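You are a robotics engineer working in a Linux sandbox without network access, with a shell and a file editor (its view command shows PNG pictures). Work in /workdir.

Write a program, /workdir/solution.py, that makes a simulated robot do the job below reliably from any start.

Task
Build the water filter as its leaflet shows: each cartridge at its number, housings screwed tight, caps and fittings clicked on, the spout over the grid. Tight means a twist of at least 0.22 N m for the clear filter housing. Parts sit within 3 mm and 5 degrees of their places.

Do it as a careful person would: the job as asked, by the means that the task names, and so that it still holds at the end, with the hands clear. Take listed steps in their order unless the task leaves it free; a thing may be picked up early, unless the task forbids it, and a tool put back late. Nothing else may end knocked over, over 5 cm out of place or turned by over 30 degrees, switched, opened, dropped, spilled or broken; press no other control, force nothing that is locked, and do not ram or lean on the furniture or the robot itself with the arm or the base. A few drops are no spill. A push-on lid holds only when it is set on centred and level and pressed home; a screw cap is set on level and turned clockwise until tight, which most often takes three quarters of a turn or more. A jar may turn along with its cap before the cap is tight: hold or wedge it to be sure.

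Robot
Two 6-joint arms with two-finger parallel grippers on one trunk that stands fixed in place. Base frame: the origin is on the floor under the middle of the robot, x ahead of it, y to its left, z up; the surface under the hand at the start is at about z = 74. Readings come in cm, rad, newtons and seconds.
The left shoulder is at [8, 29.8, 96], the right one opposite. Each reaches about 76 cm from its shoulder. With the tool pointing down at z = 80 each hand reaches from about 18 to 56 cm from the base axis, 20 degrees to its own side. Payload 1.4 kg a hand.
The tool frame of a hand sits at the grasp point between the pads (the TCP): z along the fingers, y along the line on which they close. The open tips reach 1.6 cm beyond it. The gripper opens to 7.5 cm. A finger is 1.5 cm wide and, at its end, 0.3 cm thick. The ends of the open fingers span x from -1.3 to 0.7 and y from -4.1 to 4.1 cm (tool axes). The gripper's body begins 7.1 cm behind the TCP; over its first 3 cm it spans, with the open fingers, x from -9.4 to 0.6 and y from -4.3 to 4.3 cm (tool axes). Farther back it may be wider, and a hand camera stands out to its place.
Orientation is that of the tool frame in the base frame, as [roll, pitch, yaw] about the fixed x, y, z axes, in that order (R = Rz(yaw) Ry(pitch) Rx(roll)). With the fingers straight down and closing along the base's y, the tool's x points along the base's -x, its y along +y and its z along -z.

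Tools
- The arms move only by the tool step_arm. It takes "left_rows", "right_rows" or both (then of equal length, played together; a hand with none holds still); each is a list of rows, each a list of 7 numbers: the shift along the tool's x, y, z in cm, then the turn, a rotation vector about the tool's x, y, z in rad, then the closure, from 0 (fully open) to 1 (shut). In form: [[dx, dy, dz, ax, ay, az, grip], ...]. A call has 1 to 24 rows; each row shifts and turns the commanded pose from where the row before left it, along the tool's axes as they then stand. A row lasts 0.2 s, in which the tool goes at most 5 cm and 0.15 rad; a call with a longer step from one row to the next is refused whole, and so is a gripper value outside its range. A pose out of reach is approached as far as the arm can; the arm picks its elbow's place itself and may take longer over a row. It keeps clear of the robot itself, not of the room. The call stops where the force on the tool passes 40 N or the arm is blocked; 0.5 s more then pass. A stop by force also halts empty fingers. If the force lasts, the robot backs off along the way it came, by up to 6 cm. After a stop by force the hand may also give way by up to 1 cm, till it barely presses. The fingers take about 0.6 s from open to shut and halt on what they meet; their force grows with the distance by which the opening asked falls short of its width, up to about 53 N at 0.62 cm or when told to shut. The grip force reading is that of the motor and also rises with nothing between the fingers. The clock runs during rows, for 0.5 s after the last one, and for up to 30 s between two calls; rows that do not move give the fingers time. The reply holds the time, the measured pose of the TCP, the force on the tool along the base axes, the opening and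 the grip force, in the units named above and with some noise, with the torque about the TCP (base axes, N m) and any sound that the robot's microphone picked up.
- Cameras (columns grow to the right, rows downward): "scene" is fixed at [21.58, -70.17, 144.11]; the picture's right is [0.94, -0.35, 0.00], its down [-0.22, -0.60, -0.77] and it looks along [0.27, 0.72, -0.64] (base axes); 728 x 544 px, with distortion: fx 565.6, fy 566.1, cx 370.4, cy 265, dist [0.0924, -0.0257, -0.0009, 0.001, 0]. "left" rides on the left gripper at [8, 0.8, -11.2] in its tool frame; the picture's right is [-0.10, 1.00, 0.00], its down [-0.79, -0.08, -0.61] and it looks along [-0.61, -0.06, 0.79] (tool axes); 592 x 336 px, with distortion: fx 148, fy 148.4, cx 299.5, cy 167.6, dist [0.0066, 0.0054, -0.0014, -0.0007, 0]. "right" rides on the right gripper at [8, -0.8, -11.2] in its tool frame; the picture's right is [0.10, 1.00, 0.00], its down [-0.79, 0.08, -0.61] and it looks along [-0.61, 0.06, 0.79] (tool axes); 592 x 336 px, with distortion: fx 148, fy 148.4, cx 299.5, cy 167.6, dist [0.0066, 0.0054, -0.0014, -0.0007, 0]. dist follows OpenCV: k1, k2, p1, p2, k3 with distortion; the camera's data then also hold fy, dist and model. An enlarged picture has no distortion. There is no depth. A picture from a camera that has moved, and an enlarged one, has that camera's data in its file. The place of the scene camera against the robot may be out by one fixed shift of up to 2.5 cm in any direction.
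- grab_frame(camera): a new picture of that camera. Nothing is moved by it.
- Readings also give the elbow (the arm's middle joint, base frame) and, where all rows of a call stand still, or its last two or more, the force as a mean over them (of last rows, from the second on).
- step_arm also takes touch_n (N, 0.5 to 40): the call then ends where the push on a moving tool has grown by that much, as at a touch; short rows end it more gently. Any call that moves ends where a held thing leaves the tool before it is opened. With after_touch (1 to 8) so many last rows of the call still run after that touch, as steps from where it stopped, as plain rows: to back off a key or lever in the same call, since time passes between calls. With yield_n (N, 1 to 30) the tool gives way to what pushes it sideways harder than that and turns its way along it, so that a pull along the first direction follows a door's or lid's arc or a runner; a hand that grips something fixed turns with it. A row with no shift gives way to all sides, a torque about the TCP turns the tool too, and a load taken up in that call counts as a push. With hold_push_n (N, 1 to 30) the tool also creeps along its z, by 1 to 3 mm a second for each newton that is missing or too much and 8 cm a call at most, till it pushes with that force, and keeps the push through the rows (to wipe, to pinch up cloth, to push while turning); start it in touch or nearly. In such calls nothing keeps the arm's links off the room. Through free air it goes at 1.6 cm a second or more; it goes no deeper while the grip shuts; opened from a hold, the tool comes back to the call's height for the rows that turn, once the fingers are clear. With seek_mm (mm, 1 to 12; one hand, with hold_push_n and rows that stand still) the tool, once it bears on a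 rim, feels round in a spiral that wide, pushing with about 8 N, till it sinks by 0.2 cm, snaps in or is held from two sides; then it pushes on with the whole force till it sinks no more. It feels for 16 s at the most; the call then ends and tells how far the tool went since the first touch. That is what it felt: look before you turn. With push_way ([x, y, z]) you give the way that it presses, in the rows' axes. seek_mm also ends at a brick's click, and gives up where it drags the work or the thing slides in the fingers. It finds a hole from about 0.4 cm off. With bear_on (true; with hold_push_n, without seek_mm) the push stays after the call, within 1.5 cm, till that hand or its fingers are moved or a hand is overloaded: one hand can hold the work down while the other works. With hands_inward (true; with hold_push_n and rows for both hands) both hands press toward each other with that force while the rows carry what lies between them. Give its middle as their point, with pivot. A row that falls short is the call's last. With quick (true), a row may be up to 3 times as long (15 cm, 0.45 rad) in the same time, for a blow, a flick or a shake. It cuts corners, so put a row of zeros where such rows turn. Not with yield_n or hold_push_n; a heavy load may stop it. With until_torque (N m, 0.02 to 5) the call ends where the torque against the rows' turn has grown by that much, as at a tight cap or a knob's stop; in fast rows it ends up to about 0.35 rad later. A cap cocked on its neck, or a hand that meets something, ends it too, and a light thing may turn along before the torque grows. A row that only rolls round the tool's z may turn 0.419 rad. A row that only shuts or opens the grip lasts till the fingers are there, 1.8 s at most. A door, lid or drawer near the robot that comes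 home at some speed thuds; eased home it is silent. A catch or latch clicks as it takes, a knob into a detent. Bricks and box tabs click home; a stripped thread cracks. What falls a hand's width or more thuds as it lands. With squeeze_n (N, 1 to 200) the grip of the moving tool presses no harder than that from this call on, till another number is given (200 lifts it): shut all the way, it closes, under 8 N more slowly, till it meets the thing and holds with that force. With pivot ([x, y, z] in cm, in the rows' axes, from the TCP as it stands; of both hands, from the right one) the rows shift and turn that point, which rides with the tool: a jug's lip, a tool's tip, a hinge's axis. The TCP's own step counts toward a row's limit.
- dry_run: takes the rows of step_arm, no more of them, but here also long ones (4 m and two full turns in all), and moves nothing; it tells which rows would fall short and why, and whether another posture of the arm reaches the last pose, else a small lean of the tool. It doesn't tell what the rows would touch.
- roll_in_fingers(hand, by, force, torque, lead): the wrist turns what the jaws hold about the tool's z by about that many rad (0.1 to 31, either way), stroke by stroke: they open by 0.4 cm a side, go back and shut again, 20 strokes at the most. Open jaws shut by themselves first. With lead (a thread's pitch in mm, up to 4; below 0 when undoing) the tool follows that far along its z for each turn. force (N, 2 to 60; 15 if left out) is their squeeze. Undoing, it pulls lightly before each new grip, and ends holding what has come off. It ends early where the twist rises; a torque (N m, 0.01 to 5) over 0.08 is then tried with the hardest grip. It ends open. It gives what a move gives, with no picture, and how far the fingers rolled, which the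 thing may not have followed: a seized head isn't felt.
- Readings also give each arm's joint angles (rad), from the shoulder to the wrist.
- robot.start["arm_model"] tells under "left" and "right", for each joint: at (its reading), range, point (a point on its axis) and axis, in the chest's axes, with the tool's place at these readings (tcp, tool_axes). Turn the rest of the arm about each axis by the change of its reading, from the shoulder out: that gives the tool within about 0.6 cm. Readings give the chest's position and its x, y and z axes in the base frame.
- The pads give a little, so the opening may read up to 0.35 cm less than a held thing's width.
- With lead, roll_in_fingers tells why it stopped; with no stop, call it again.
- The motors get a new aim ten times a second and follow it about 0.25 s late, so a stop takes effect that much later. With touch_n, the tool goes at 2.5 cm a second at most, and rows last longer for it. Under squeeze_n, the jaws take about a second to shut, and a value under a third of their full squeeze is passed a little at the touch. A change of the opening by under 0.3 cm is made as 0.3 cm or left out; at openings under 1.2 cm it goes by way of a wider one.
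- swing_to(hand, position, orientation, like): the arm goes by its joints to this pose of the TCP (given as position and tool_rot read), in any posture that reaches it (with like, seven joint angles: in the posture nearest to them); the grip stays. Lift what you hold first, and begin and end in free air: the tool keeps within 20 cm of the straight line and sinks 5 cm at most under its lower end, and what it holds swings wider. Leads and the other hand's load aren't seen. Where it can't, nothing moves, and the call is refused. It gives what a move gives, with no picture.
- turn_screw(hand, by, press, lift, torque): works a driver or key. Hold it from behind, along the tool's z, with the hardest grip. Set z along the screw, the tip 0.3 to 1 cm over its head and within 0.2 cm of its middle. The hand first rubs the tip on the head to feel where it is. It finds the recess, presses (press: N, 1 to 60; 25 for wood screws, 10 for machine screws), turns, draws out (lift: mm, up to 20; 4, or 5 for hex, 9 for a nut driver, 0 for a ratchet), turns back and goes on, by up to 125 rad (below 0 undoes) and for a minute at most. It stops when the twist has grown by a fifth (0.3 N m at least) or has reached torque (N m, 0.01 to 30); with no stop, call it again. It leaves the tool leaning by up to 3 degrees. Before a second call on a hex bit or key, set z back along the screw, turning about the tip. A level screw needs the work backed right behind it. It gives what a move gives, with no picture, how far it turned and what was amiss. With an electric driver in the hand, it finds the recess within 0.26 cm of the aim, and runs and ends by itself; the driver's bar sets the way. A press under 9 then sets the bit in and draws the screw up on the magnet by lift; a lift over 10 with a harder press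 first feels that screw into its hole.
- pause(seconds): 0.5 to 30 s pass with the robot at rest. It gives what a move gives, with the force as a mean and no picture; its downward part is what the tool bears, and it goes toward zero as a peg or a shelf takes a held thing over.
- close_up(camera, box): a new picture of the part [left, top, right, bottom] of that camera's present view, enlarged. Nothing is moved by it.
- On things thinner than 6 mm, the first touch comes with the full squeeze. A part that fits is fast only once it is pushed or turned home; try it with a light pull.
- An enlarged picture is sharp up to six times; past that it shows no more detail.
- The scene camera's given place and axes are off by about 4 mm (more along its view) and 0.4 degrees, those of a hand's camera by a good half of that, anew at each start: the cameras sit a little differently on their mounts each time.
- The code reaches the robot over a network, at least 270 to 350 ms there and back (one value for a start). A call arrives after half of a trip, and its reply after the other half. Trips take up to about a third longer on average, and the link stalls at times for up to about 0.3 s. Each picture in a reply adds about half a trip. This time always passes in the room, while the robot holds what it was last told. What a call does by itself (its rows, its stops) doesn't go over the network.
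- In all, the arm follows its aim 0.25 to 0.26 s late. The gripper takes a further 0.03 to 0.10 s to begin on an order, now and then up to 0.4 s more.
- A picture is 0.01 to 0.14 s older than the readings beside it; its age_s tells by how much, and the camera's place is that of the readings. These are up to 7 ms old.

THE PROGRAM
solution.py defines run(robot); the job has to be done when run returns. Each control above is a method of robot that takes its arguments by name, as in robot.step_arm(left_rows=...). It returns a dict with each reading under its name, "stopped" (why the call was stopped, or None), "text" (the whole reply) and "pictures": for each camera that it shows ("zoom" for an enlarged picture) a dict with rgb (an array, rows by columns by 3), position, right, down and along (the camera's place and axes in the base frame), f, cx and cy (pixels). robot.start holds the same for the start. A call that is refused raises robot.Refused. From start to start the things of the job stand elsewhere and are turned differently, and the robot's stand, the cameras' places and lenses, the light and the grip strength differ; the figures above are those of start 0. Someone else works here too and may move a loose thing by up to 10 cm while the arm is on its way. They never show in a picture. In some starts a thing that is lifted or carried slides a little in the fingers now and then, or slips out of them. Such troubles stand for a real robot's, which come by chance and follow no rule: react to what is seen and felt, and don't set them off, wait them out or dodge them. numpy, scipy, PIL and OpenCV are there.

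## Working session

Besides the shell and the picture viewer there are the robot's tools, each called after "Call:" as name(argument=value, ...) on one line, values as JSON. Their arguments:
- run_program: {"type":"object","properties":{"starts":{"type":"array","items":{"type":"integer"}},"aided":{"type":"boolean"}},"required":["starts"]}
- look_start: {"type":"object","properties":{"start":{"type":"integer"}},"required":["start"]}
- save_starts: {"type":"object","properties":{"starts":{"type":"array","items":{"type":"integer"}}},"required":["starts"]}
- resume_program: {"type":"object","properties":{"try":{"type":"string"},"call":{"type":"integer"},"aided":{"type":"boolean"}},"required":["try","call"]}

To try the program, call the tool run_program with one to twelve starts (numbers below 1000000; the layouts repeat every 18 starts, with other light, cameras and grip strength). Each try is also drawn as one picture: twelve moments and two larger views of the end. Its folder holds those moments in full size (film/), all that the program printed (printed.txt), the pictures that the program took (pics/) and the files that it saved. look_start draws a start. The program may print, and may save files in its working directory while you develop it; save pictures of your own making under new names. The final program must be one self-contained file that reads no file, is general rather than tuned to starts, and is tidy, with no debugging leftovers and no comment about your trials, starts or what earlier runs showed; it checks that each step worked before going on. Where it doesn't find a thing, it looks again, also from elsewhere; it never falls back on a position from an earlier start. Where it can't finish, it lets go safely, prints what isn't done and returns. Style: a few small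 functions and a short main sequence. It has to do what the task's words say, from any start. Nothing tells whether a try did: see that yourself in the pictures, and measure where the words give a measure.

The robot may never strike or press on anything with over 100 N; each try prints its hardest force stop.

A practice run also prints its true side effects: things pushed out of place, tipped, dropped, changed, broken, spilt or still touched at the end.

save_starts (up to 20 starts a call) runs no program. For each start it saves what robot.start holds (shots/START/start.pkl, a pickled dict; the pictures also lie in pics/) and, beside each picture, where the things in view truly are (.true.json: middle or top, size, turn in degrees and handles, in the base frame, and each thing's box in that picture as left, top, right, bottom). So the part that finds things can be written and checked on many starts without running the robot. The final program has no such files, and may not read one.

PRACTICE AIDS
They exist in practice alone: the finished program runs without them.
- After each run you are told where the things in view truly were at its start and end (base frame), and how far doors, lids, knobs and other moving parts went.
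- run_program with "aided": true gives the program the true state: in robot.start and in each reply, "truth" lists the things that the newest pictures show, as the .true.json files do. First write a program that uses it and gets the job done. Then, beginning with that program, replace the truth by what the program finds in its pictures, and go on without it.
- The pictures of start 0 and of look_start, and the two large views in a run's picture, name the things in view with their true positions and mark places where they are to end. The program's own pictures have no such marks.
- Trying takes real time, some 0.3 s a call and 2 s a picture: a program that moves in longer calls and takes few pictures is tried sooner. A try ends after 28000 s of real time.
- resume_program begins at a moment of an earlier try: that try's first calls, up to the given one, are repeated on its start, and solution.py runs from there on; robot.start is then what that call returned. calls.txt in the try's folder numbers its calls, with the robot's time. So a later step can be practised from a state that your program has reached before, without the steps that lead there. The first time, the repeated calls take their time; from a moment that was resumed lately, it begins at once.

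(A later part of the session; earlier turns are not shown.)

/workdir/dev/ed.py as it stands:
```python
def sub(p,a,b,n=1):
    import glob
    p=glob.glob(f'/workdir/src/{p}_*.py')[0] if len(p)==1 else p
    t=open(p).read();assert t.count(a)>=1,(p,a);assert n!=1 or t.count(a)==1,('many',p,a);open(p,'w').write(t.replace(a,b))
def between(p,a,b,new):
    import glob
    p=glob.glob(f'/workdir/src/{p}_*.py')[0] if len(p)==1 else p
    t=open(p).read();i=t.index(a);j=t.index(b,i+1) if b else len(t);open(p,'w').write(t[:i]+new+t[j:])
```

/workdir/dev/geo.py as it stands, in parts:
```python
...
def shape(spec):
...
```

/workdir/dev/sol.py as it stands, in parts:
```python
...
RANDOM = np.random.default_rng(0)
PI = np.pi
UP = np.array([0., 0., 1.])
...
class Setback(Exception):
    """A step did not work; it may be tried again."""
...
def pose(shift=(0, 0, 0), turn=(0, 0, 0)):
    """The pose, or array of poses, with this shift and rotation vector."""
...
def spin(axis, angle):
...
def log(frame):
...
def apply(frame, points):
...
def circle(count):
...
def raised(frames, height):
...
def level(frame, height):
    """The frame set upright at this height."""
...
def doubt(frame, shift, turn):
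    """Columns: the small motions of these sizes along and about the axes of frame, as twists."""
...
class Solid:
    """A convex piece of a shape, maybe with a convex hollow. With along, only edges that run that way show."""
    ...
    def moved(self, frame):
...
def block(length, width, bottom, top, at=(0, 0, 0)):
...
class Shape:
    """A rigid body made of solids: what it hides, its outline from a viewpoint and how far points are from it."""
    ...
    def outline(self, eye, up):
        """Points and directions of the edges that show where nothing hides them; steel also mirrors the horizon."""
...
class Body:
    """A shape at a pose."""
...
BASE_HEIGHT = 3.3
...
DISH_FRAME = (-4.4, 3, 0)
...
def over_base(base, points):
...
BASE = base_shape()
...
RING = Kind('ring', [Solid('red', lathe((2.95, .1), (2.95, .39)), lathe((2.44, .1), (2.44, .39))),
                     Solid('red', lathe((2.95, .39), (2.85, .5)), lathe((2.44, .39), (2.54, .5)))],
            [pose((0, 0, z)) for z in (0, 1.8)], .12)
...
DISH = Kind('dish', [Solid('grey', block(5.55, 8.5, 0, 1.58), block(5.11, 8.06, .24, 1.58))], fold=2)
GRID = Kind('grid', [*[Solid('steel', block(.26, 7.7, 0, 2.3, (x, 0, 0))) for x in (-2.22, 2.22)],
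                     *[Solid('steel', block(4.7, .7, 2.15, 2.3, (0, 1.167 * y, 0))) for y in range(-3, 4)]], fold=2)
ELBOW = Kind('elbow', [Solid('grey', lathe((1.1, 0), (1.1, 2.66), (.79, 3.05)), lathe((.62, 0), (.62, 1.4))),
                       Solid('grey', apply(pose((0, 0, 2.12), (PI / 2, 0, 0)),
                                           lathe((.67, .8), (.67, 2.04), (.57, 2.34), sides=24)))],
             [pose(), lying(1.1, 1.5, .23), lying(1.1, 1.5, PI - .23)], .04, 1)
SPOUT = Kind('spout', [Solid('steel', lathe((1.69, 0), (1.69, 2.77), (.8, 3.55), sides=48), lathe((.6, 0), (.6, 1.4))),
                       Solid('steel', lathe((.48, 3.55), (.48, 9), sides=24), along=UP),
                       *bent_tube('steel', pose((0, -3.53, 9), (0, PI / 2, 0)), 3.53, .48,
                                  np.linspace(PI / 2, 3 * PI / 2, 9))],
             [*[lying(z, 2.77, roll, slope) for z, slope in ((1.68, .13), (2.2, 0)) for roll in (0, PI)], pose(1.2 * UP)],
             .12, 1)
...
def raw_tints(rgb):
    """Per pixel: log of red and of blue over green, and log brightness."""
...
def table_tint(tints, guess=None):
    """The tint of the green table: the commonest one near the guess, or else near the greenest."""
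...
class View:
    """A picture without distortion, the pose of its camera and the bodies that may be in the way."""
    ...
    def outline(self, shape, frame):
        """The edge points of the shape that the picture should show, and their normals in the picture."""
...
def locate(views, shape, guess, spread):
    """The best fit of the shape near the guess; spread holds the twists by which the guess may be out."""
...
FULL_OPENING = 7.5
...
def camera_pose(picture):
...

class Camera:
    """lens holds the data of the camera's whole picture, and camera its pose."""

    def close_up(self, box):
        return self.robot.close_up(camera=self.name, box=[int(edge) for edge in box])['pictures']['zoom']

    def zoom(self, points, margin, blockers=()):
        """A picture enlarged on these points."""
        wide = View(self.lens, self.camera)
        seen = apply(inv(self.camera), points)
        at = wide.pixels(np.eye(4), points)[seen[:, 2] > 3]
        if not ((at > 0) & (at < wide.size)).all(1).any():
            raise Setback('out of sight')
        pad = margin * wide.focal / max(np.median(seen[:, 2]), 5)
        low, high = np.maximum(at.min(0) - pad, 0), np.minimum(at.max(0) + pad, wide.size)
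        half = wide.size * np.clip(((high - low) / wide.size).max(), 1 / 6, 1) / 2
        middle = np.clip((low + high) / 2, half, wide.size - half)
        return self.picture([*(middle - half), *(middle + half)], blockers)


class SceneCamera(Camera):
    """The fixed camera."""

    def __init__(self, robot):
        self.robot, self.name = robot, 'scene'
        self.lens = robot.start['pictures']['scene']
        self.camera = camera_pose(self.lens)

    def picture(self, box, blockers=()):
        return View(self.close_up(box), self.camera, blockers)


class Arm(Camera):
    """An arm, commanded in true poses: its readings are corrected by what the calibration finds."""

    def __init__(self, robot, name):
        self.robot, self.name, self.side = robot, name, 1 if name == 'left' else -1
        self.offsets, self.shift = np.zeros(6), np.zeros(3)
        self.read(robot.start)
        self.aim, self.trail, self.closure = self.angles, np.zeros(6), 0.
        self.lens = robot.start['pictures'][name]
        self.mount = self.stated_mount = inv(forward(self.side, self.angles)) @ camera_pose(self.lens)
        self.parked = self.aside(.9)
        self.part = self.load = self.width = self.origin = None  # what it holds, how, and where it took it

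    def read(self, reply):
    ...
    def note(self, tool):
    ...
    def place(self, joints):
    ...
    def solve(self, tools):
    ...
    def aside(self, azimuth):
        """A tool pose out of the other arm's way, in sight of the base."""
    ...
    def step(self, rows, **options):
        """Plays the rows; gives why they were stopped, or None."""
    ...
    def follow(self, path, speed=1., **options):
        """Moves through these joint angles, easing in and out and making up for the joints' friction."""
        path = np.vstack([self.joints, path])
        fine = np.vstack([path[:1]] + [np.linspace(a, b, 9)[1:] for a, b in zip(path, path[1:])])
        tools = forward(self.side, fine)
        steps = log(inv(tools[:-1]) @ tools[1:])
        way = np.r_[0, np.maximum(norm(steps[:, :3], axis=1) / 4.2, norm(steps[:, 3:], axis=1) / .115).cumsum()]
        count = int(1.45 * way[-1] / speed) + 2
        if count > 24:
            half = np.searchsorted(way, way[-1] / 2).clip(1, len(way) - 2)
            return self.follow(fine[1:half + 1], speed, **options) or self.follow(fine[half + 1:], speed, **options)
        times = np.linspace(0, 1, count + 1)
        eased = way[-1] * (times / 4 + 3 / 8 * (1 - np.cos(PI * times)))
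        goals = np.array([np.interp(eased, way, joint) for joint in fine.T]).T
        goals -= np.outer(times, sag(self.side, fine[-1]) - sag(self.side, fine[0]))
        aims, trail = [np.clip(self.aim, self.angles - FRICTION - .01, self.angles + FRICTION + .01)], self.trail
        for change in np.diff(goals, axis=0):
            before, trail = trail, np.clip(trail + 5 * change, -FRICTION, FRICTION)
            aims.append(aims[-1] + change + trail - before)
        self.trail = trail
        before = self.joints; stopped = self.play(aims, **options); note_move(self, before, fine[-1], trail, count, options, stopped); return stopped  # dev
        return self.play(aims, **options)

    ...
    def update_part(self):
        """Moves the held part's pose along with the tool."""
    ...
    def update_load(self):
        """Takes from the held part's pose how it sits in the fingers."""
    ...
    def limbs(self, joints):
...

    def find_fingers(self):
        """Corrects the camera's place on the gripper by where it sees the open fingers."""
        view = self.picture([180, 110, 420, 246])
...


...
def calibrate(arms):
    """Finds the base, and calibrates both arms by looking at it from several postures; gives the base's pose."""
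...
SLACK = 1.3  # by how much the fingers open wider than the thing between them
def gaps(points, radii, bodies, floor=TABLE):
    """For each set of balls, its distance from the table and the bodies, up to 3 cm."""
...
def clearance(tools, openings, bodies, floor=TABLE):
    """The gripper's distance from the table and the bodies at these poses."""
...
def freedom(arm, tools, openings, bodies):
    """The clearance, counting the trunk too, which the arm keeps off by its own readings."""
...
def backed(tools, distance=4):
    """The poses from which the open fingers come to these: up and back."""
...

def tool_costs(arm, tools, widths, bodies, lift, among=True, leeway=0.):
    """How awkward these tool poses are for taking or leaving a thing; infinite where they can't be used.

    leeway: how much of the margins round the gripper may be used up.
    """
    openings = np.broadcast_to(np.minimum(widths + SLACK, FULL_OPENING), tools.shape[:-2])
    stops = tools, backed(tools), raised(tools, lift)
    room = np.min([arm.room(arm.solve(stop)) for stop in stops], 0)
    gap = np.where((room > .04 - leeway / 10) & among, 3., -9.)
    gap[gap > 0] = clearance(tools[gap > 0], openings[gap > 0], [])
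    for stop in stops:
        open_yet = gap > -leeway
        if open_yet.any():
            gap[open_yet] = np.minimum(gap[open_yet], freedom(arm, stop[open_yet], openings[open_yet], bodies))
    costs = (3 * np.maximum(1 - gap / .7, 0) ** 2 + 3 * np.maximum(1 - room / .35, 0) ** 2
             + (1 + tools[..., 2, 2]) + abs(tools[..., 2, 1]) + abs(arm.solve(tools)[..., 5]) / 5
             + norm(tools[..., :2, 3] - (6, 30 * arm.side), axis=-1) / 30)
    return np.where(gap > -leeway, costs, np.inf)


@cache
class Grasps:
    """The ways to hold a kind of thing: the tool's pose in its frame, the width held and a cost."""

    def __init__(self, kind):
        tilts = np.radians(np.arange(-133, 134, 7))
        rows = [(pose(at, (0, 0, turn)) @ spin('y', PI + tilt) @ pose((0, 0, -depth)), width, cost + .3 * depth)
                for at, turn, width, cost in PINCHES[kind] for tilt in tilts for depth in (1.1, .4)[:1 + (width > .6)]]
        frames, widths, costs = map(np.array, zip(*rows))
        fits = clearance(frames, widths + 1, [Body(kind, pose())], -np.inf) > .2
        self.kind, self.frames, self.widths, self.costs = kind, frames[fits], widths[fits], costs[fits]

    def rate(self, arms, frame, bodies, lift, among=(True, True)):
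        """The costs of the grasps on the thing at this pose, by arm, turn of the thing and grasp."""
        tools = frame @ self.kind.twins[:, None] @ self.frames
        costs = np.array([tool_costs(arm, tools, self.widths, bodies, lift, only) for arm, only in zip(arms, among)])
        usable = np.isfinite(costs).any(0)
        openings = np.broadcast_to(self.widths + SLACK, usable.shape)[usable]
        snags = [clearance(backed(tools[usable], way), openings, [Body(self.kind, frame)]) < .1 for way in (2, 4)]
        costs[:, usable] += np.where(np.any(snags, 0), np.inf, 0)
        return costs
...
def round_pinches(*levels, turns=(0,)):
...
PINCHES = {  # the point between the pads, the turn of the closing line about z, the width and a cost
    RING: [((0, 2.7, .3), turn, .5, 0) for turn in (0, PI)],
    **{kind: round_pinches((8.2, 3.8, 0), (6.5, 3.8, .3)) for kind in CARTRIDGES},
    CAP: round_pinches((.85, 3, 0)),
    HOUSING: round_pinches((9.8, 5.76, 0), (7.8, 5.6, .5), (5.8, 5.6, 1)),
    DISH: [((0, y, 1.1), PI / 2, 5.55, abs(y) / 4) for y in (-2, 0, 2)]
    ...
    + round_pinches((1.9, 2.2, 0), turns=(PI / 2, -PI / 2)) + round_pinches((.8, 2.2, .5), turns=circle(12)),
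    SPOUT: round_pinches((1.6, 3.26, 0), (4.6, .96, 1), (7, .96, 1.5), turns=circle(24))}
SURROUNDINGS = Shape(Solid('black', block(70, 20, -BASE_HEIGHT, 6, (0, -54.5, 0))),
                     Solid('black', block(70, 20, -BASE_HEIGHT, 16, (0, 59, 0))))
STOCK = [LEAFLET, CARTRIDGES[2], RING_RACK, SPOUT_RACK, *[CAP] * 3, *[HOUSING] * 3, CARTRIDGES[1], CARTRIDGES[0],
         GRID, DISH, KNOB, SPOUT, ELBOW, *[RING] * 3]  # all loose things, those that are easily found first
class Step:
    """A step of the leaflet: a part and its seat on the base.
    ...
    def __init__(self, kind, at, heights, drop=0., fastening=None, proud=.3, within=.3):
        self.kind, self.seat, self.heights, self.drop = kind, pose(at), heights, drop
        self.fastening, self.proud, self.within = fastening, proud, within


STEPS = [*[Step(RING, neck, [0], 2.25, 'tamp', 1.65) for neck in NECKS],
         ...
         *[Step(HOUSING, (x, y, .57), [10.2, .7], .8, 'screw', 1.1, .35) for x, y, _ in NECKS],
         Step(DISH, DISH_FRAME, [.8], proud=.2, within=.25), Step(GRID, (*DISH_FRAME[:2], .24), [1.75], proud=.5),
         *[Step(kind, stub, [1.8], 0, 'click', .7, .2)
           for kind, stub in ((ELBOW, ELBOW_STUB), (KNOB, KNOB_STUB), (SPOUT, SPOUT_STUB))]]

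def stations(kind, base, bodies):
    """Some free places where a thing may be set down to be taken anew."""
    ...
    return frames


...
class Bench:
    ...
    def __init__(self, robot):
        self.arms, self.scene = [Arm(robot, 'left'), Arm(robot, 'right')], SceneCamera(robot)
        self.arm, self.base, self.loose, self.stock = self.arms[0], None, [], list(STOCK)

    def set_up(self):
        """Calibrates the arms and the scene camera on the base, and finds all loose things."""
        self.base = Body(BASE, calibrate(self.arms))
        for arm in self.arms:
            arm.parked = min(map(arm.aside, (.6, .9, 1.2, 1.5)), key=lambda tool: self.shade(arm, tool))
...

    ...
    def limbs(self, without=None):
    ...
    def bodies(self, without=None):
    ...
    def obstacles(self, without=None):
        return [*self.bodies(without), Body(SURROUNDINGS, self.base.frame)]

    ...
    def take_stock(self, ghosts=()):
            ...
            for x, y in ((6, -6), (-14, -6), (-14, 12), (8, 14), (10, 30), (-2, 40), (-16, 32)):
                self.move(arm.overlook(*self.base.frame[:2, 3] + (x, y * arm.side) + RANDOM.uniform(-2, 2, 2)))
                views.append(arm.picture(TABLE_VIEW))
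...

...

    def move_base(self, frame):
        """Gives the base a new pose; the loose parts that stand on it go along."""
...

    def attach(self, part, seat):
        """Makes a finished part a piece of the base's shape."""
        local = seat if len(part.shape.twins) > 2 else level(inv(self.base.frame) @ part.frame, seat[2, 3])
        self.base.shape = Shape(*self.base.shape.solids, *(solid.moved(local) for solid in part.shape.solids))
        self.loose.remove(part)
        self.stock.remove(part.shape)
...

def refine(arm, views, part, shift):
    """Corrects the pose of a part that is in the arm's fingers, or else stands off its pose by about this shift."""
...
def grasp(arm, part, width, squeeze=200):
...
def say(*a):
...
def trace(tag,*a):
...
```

View /workdir/pics/a.png

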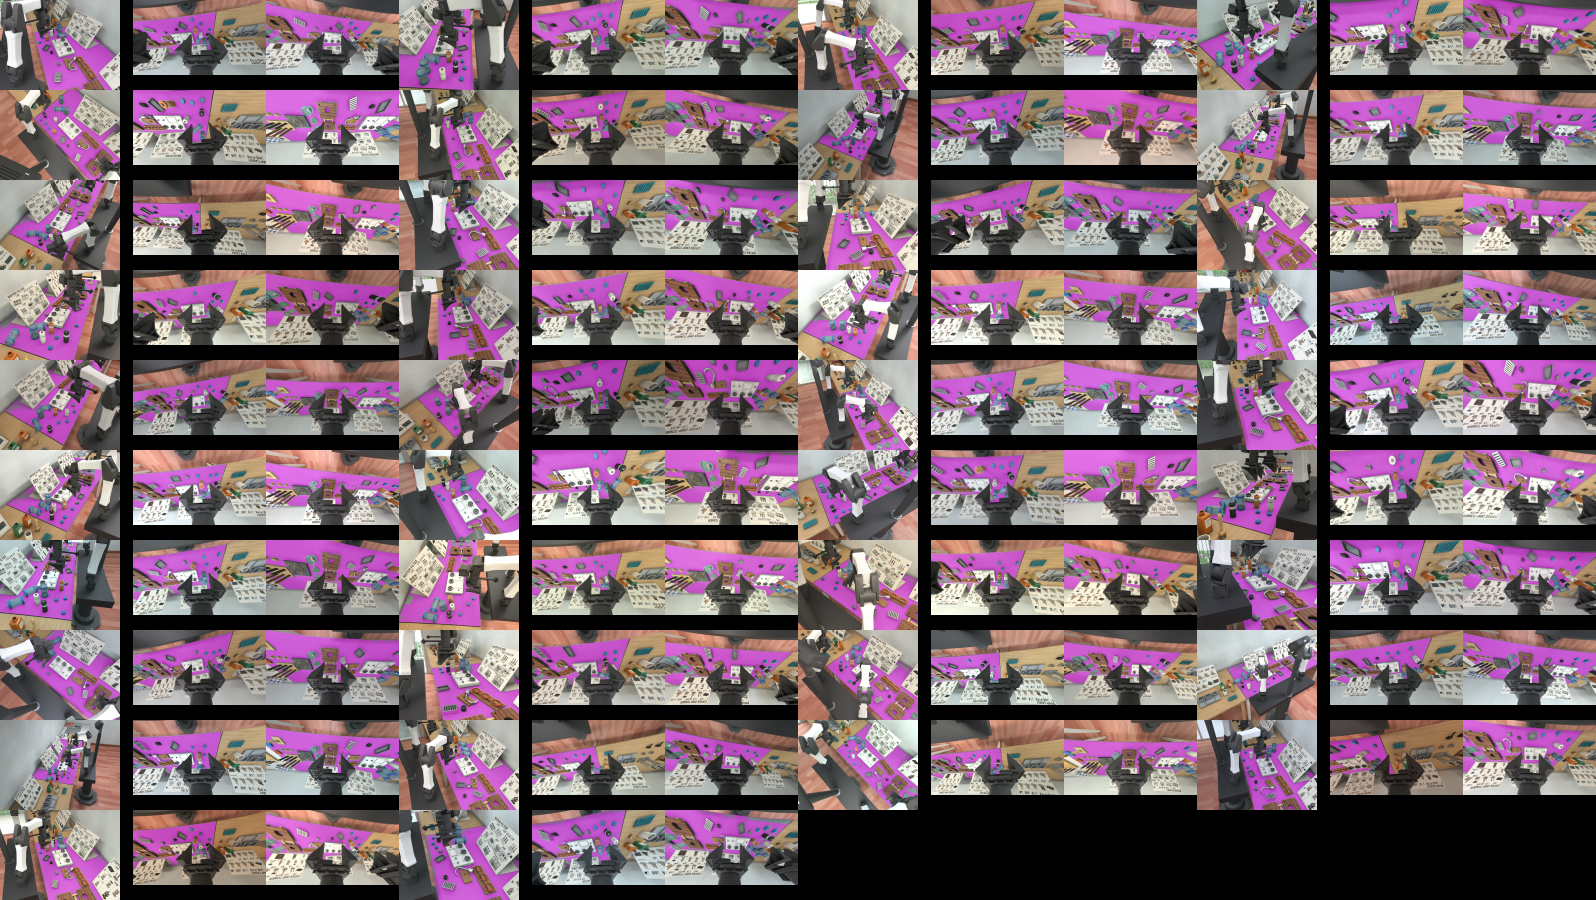

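```bash
cd /workdir/dev; cat > /tmp/e2.py <<'E'
exec(open('/workdir/dev/ed.py').read())
between('e','class Camera:','    def zoom','''class Camera:
    """lens holds the data of the camera's whole picture, and camera its pose."""

    def __init__(self, robot, name):
        self.robot, self.name, self.lens = robot, name, robot.start['pictures'][name]
        self.table = table_tint(raw_tints(self.lens['rgb']))

    def hand(self):
        return []

    def view(self, picture, blockers):
        return View(picture, self.camera, [*self.hand(), *blockers], self.table)

    def close_up(self, box):
        return self.robot.close_up(camera=self.name, box=[int(edge) for edge in box])['pictures']['zoom']

    def picture(self, box, blockers=()):
        return self.view(self.close_up(box), blockers)

''')
between('e','class SceneCamera','class Arm','''class SceneCamera(Camera):
    """The fixed camera."""

    def __init__(self, robot):
        super().__init__(robot, 'scene')
        self.camera = camera_pose(self.lens)


''')
sub('e','''        self.robot, self.name, self.side = robot, name, 1 if name == 'left' else -1
        self.offsets, self.shift = np.zeros(6), np.zeros(3)
''','''        super().__init__(robot, name)
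        self.side, self.offsets, self.shift = 1 if name == 'left' else -1, np.zeros(6), np.zeros(3)
''')
sub('e','''        self.lens = robot.start['pictures'][name]
        self.mount''','''        self.mount''')
sub('e',"        self.parked = self.aside(.9)\n","        self.parked = self.aside(.9)\n        self.goal, self.mishaps = self.tool, []  # the last pose asked for, and those at which something went wrong\n")
sub('e',"        path = np.vstack([self.joints, path])\n","        path, self.goal = np.vstack([self.joints, path]), self.place(path[-1])\n")
between('e',"    def picture(self, box, blockers=()):\n        picture = self.close_up(box)","    def find_fingers",'''    def close_up(self, box):
        picture = super().close_up(box)
        self.note(camera_pose(picture) @ inv(self.stated_mount))
        return picture

''')
between('h','def tool_costs',None,'''def tool_costs(arm, tools, widths, bodies, lift, among=True, leeway=0.):
    """How awkward these tool poses are for taking or leaving a thing; infinite where they can't be used.

    among: which of them to rate; leeway: how much of the margins round the gripper may be used up.
    """
    costs = np.full(tools.shape[:-2], np.inf)
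    index = np.flatnonzero(np.broadcast_to(among, costs.shape))
    tools, widths = tools.reshape(-1, 4, 4)[index], np.broadcast_to(widths, costs.shape).flat[index]
    openings = np.minimum(widths + SLACK, FULL_OPENING)
    stops = tools, backed(tools), raised(tools, lift)
    room = np.min([arm.room(arm.solve(stop)) for stop in stops], 0)
    gap = np.where(room > .04 - leeway / 10, 3., -9.)
    gap[gap > 0] = clearance(tools[gap > 0], openings[gap > 0], [])
    for stop, opening in zip((*stops, tools), (openings, openings, openings, widths)):
        open_yet = gap > -leeway
        if open_yet.any():
            gap[open_yet] = np.minimum(gap[open_yet], freedom(arm, stop[open_yet], opening[open_yet], bodies))
    awkward = (3 * np.maximum(1 - gap / .7, 0) ** 2 + 3 * np.maximum(1 - room / .35, 0) ** 2
               + (1 + tools[:, 2, 2]) + abs(tools[:, 2, 1]) + abs(arm.solve(tools)[:, 5]) / 5
               + norm(tools[:, :2, 3] - (6, 30 * arm.side), axis=1) / 30
               + sum(1.5 * (norm((tools - tool)[:, :3, :3], axis=(1, 2)) < .4) for tool in arm.mishaps))
    costs.flat[index] = np.where(gap > -leeway, awkward, np.inf)
    return costs


@cache
class Grasps:
    """The ways to hold a kind of thing: the tool's pose in its frame, the width held and a cost."""

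    def __init__(self, kind):
        tilts = np.radians(np.arange(-133, 134, 7))
        rows = [(pose(at, (0, 0, turn)) @ spin('y', PI + tilt) @ pose((0, 0, -depth)), width, cost + .3 * depth)
                for at, turn, width, cost in PINCHES[kind] for tilt in tilts for depth in (1.1, .4)[:1 + (width > .6)]]
        frames, widths, costs = map(np.array, zip(*rows))
        self.kind, self.itself = kind, [Body(kind, pose())]
        fits = clearance(frames, widths + 1, self.itself, -np.inf) > .2
        self.frames, self.widths, self.costs = frames[fits], widths[fits], costs[fits]

    def rate(self, arms, frames, bodies, lift, among=(True, True), leeway=0.):
        """The costs of the grasps on the thing at these poses, by arm, pose and grasp."""
        tools = frames[:, None] @ self.frames
        costs = np.array([tool_costs(arm, tools, self.widths, bodies, lift, only, leeway) for arm, only in zip(arms, among)])
        at, index = np.nonzero(np.isfinite(costs).any(0))
        for way in (2, 4):
            coming = inv(frames)[at] @ backed(tools[at, index], way)
            snags = clearance(coming, self.widths[index] + SLACK, self.itself, -np.inf) < .1
            costs[:, at[snags], index[snags]] = np.inf
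        return costs


class Hold:
    """How a thing is to be held: by which arm, with the tool at which pose in its frame, and across what width."""

    def __init__(self, arm, grasps, turn, index):
        self.arm, self.grasp, self.width = arm, grasps.kind.twins[turn] @ grasps.frames[index], grasps.widths[index]


def cheapest(costs):
    if not np.isfinite(costs.min()):
        raise Setback('there is no way to hold it')
    return np.unravel_index(costs.argmin(), costs.shape)


def plan_turn(arms, part, angle, bodies, leeway):
    """A hold from above on an upright part, and how much of a turn about its axis can be made in that hold."""
    grasps, costs = Grasps(part.shape), [np.zeros(2)]
    angles = np.linspace(0, angle, int(abs(angle) / .26) + 2)
    for frame in part.frame @ spin('z', angles):
        costs.append(grasps.rate(arms, frame @ part.shape.twins, bodies, 0, np.isfinite(costs[-1]), leeway))
    costs = np.maximum.accumulate(costs[1:])[1:] + grasps.costs + 4 * (1 + grasps.frames[:, 2, 2])
    length, arm, turn, index = cheapest((costs.T + 2 * len(costs) / np.arange(1, len(angles))).T)
    say('  turn', arms[arm].name, np.degrees(angles[length + 1]), 'of', np.degrees(angle), 'cost', costs[length, arm, turn, index], 'lean', np.degrees(np.arccos(-grasps.frames[index][2, 2])), grasps.frames[index][2, 3])  # dev
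    return Hold(arms[arm], grasps, turn, index), angles[length + 1]


def plan_carry(arms, part, goals, lift, bodies, stations, leeway):
    """The first hold of the cheapest way to take a part to one of its goals, and the station to leave it at, if any."""
    grasps, twins = Grasps(part.shape), part.shape.twins
    taking = grasps.rate(arms, part.frame @ twins, bodies, 3, leeway=leeway) + grasps.costs
    first, last = taking.min(1), grasps.rate(arms, goals, bodies, lift, leeway=leeway).min(1)
    ends, totals, rated = [None], (first + last)[None], []
    for among, enough in ((np.isfinite(first) | np.isfinite(last), 9), ((True, True), 21)):
        if totals.min() < enough:
            break
        ends += stations()
        rated += [grasps.rate(arms, frame @ twins, bodies, 3, among).min(1) for frame in ends[len(totals):]]
        costs, onward = np.array(rated), np.full(len(rated), np.inf)
        for _ in range(3):
            holding = np.minimum(last, (costs + onward[:, None, None]).min(0)) + grasps.costs
            onward = 2 + (costs + holding).min((1, 2))
        totals = first + np.vstack([last[None], costs + onward[:, None, None]])
    end, arm, index = cheapest(totals)
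    say('  plan', arms[arm].name, totals.min(), first[arm, index], 'station' if end else '', 'lean', *(np.degrees(np.arccos(-(f @ grasps.frames[index])[2, 2])).round() for f in (part.frame, ends[end] if end else goals[0])), 'w', grasps.widths[index])  # dev
    return Hold(arms[arm], grasps, taking[arm, :, index].argmin(), index), ends[end]
''')
sub('i',"SPOUT: round_pinches((1.6, 3.26, 0), (4.6, .96, 1), (7, .96, 1.5), turns=circle(24))}","SPOUT: round_pinches((1.8, 3.34, 0), (4.8, .96, 1), (7.5, .96, 1), turns=circle(24))}")
sub('i',"        self.fastening, self.proud, self.within = fastening, proud, within\n","        self.fastening, self.proud, self.within = fastening, proud, within\n        self.turns = spin('z', circle(24)) if fastening == 'click' else kind.twins  # in which it may be set on\n")
sub('i',"Step(DISH, DISH_FRAME, [.8], proud=.2, within=.25), Step(GRID, (*DISH_FRAME[:2], .24), [1.75], proud=.5),","Step(DISH, DISH_FRAME, [.8], proud=.3, within=.25), Step(GRID, (*DISH_FRAME[:2], .4), [1.3], .3, proud=.75),")
sub('i',"[1.8], 0, 'click', .7, .2)","[1.8], 0, 'click', .9, .25)")
between('i','def stations',None,'''def stations(kind, base, table, bodies):
    """Some free places where a thing may be set down to be taken anew; table is the base's first pose."""
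    spots = table @ pose([(x, y, -BASE_HEIGHT) for x in range(-20, 12, 3) for y in range(-36, 37, 3)])
    spots = spots[gaps(spots[:, None, :3, 3] + 4 * UP, 0, bodies) > 2.9]
    frames = spots[:, None, None] @ spin('z', circle(12))[:, None] @ kind.rests[:2 if kind is SPOUT else None]
    frames = RANDOM.permutation(frames.reshape(-1, 4, 4))[:1500]
    points = apply(frames, kind.skin)
    frames = frames[(gaps(points, 0, bodies, -np.inf) > 2) & (apply(inv(table), points)[..., 0].min(1) > FRONT_EDGE)]
    return [*frames[:80], *(base @ pose((-6.6, -7.6, 0)) @ spin('z', circle(12)) if kind is ELBOW else [])]
''')
sub('i',"STOCK = [","FRONT_EDGE = -21.5  # how far before the base's middle the table surely reaches\nSTOCK = [")
sub('j',"self.arm, self.base, self.loose, self.stock = self.arms[0], None, [], list(STOCK)","self.arm, self.base, self.table, self.loose, self.stock = self.arms[0], None, None, [], list(STOCK)")
sub('j',"        self.base = Body(BASE, calibrate(self.arms))\n","        self.table = calibrate(self.arms)\n        self.base = Body(BASE, self.table)\n")
sub('j',"Body(SURROUNDINGS, self.base.frame)","Body(SURROUNDINGS, self.table)")
sub('j',"*self.base.frame[:2, 3] + (x, y * arm.side)","*self.table[:2, 3] + (x, y * arm.side)")
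between('j','    def move_base','    def attach','''    def move_base(self, seen, point=(0, 0, 0)):
        """Gives the base a new pose, levelled about a point; the loose parts that stand on it go along."""
        frame = level(seen, 0)
        frame = pose(point - apply(frame @ inv(seen), [point])[0]) @ frame
        for part in self.loose:
            if part is not self.arm.part and over_base(self.base.frame, [part.frame[:3, 3]]):
                part.frame = frame @ inv(self.base.frame) @ part.frame
        self.base.frame = frame

''')
sub('j',"        self.base.shape = Shape(*self.base.shape.solids, *(solid.moved(local) for solid in part.shape.solids))\n",
"        solids = [Solid('steel', GRID.points)] if part.shape is GRID else part.shape.solids\n        self.base.shape = Shape(*self.base.shape.solids, *(solid.moved(local) for solid in solids))\n")
between('j','def refine',None,'''def refine(arm, views, part, shift, *tighter):
    """Corrects the pose of a part that is in the arm's fingers, or else stands off its pose by about this shift.

    Tighter spreads are tried first; a wider one has to fit clearly better.
    """
    wobble, fits = part.shape.wobble, []
    spread = (doubt(inv(part.frame) @ arm.tool, .15, .05) if arm.part else
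              doubt(inv(part.frame) @ pose(part.middle), (shift, shift, shift + 3 * wobble), (wobble, wobble, .04)))
    for spread in (*tighter, spread, 3 * spread):
        fits.append(locate(views, part.shape, part.frame, spread))
        if fits[-1].support > .65:
            break
    fit = next(fit for fit in fits if fit.support * fit.found >= .8 * max(fit.support * fit.found for fit in fits))
    trace(f'part{fits.index(fit)}/{len(fits)}', fit, views, part.shape, part.frame)  # dev
    part.sure = fit.support > .35
    if not part.sure:
        raise Setback('it is not seen where it should be')
    part.frame = fit.frame
    arm.update_load()


def glance(bench, part):
    """Corrects the pose of a part that is in or near the hand, by that hand's camera."""
    arm = bench.arm
    arm.update_part()
    refine(arm, [arm.zoom(apply(part.frame, part.shape.skin), 1.5, bench.bodies(part))], part, .35)


def sight(bench, camera, part):
    """A view of a part near the base, and the pose in which that camera shows the base, or None."""
    base, foot = bench.base, part.frame[:3, 3]
    blockers = bench.bodies(part)[1:] + bench.limbs(camera)
    around = block(9, 9, -np.clip(foot[2] - base.frame[2, 3], 0, 5), 0, foot)
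    views = [camera.zoom(np.vstack([apply(part.frame, part.shape.skin), around]), 0, blockers)]
    if camera is bench.arm:
        with suppress(Setback):
            views.append(camera.zoom(apply(base.frame, base.shape.skin), 0, blockers))
    frame, among = base.frame, [view.among([part]) for view in views]
    for shift in (.35, 1.2):
        spread = doubt(inv(base.frame) @ pose(foot), shift, (.006, .006, shift / 20))
        fit = locate(among, base.shape, base.frame, spread)
        if fit.support < .7:
            fit = locate(among, base.shape, fit.frame, spread * .2 / shift)
        trace(f'base by {camera.name}', fit, among, base.shape, base.frame)  # dev
        if fit.support > .48 and fit.found > 100:
            return views[0].among([Body(base.shape, fit.frame)]), fit.frame
    return views[0].among([base]), None


def second_views(bench, part, base):
    """Views of a part by the scene camera and the idle hand's, each placed so that it shows the base at this pose."""
    for camera in (bench.scene, *(arm for arm in bench.arms if arm is not bench.arm)):
        wide = camera.view(camera.lens, bench.bodies(part) + bench.limbs(camera))
        if len(wide.outline(part.shape, part.frame)[0]) >= 15:
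            view, seen = sight(bench, camera, part)
            if seen is not None:
                view.camera, view.blockers[-1].frame = base @ inv(seen) @ view.camera, base
                yield view


def observe(bench, part, *tighter):
    """Corrects the poses of the base and of a part near it, as the working arm has to take them."""
    arm = bench.arm
    arm.update_part()
    view, seen = sight(bench, arm, part)
    if seen is not None:
        bench.move_base(seen, part.frame[:3, 3])
        return refine(arm, [view, *islice(second_views(bench, part, seen), 1)], part, .15, *tighter)
    views = list(second_views(bench, part, bench.base.frame))
    if not (views and arm.part):
        raise Setback('the base is not seen where it should be')
    refine(arm, [view], part, .15)
    fit = locate(views, part.shape, part.frame, doubt(inv(part.frame) @ pose(part.middle), (.6, .6, .25), .005))
    trace('part by others', fit, views, part.shape, part.frame)  # dev
    if fit.support < .3:
        raise Setback('it is not seen over the base')
    bench.move_base(pose((part.frame - fit.frame)[:3, 3]) @ bench.base.frame)


def misfit(bench, part, step):
    """How far a part is from its seat: sideways, in the height of its foot, by its lean and by its turn."""
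    local = inv(bench.base.frame @ step.seat) @ part.frame
    lean, turn = np.arccos(min(local[2, 2], 1)), abs(log(local @ step.kind.twins)[:, 5]).min()
    return norm(local[:2, 3]), abs(local[2, 3]) + lean * step.kind.high[0], lean, turn * (len(step.kind.twins) < 3)


def is_seated(bench, part, step):
    """Whether a part is down on its seat, though maybe not yet fast."""
    return np.less(misfit(bench, part, step)[:3], (.35, step.proud + .05, .35)).all()


def check(bench, part, step):
    """Looks at a part that should be on its seat; tells whether it is."""
    seat, lean = bench.base.frame @ step.seat, .12 if step.kind is RING else .004
    part.frame = level(part.frame, 0)
    part.frame[:, 3] = seat[:, 3]
    observe(bench, part, doubt(np.eye(4), (.05, .05, .3), (lean, lean, .05)))
    say('  misfit', np.array(misfit(bench, part, step)) * (10, 10, 57.3, 57.3))  # dev
    return np.less(misfit(bench, part, step), (.28, step.within, .075, .06)).all()
''')
sub('j',"    frame, among = base.frame, [view.among([part]) for view in views]\n","    among = [view.among([part]) for view in views]\n")
E
python /tmp/e2.py; cat >> dv.py <<'E'
View.table=Camera.table=None;Arm.mishaps=[]
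E
grep -n "is_home\|plan_hold\|plan_stroke\|whim" ../src/*.py
```

```text
../src/k_handling.py:97:def carry(bench, part, step, whim):
../src/k_handling.py:101:                               lambda: stations(part.shape, bench.base.frame, obstacles), whim)
../src/k_handling.py:146:        hold = plan_hold(bench.arms, part, bench.obstacles(part))
../src/k_handling.py:165:    hold, angle = plan_stroke(bench.arms, part, bench.obstacles(part))
```

```bash
cd /workdir; wc -l src/*.py
```

```text
  141 src/a_geometry.py
  149 src/b_shapes.py
  124 src/c_parts.py
  161 src/d_vision.py
  259 src/e_arm.py
  106 src/f_finding.py
  105 src/g_calibration.py
  186 src/h_planning.py
   56 src/i_job.py
  199 src/j_bench.py
  186 src/k_handling.py
   74 src/l_main.py
 1746 total
```

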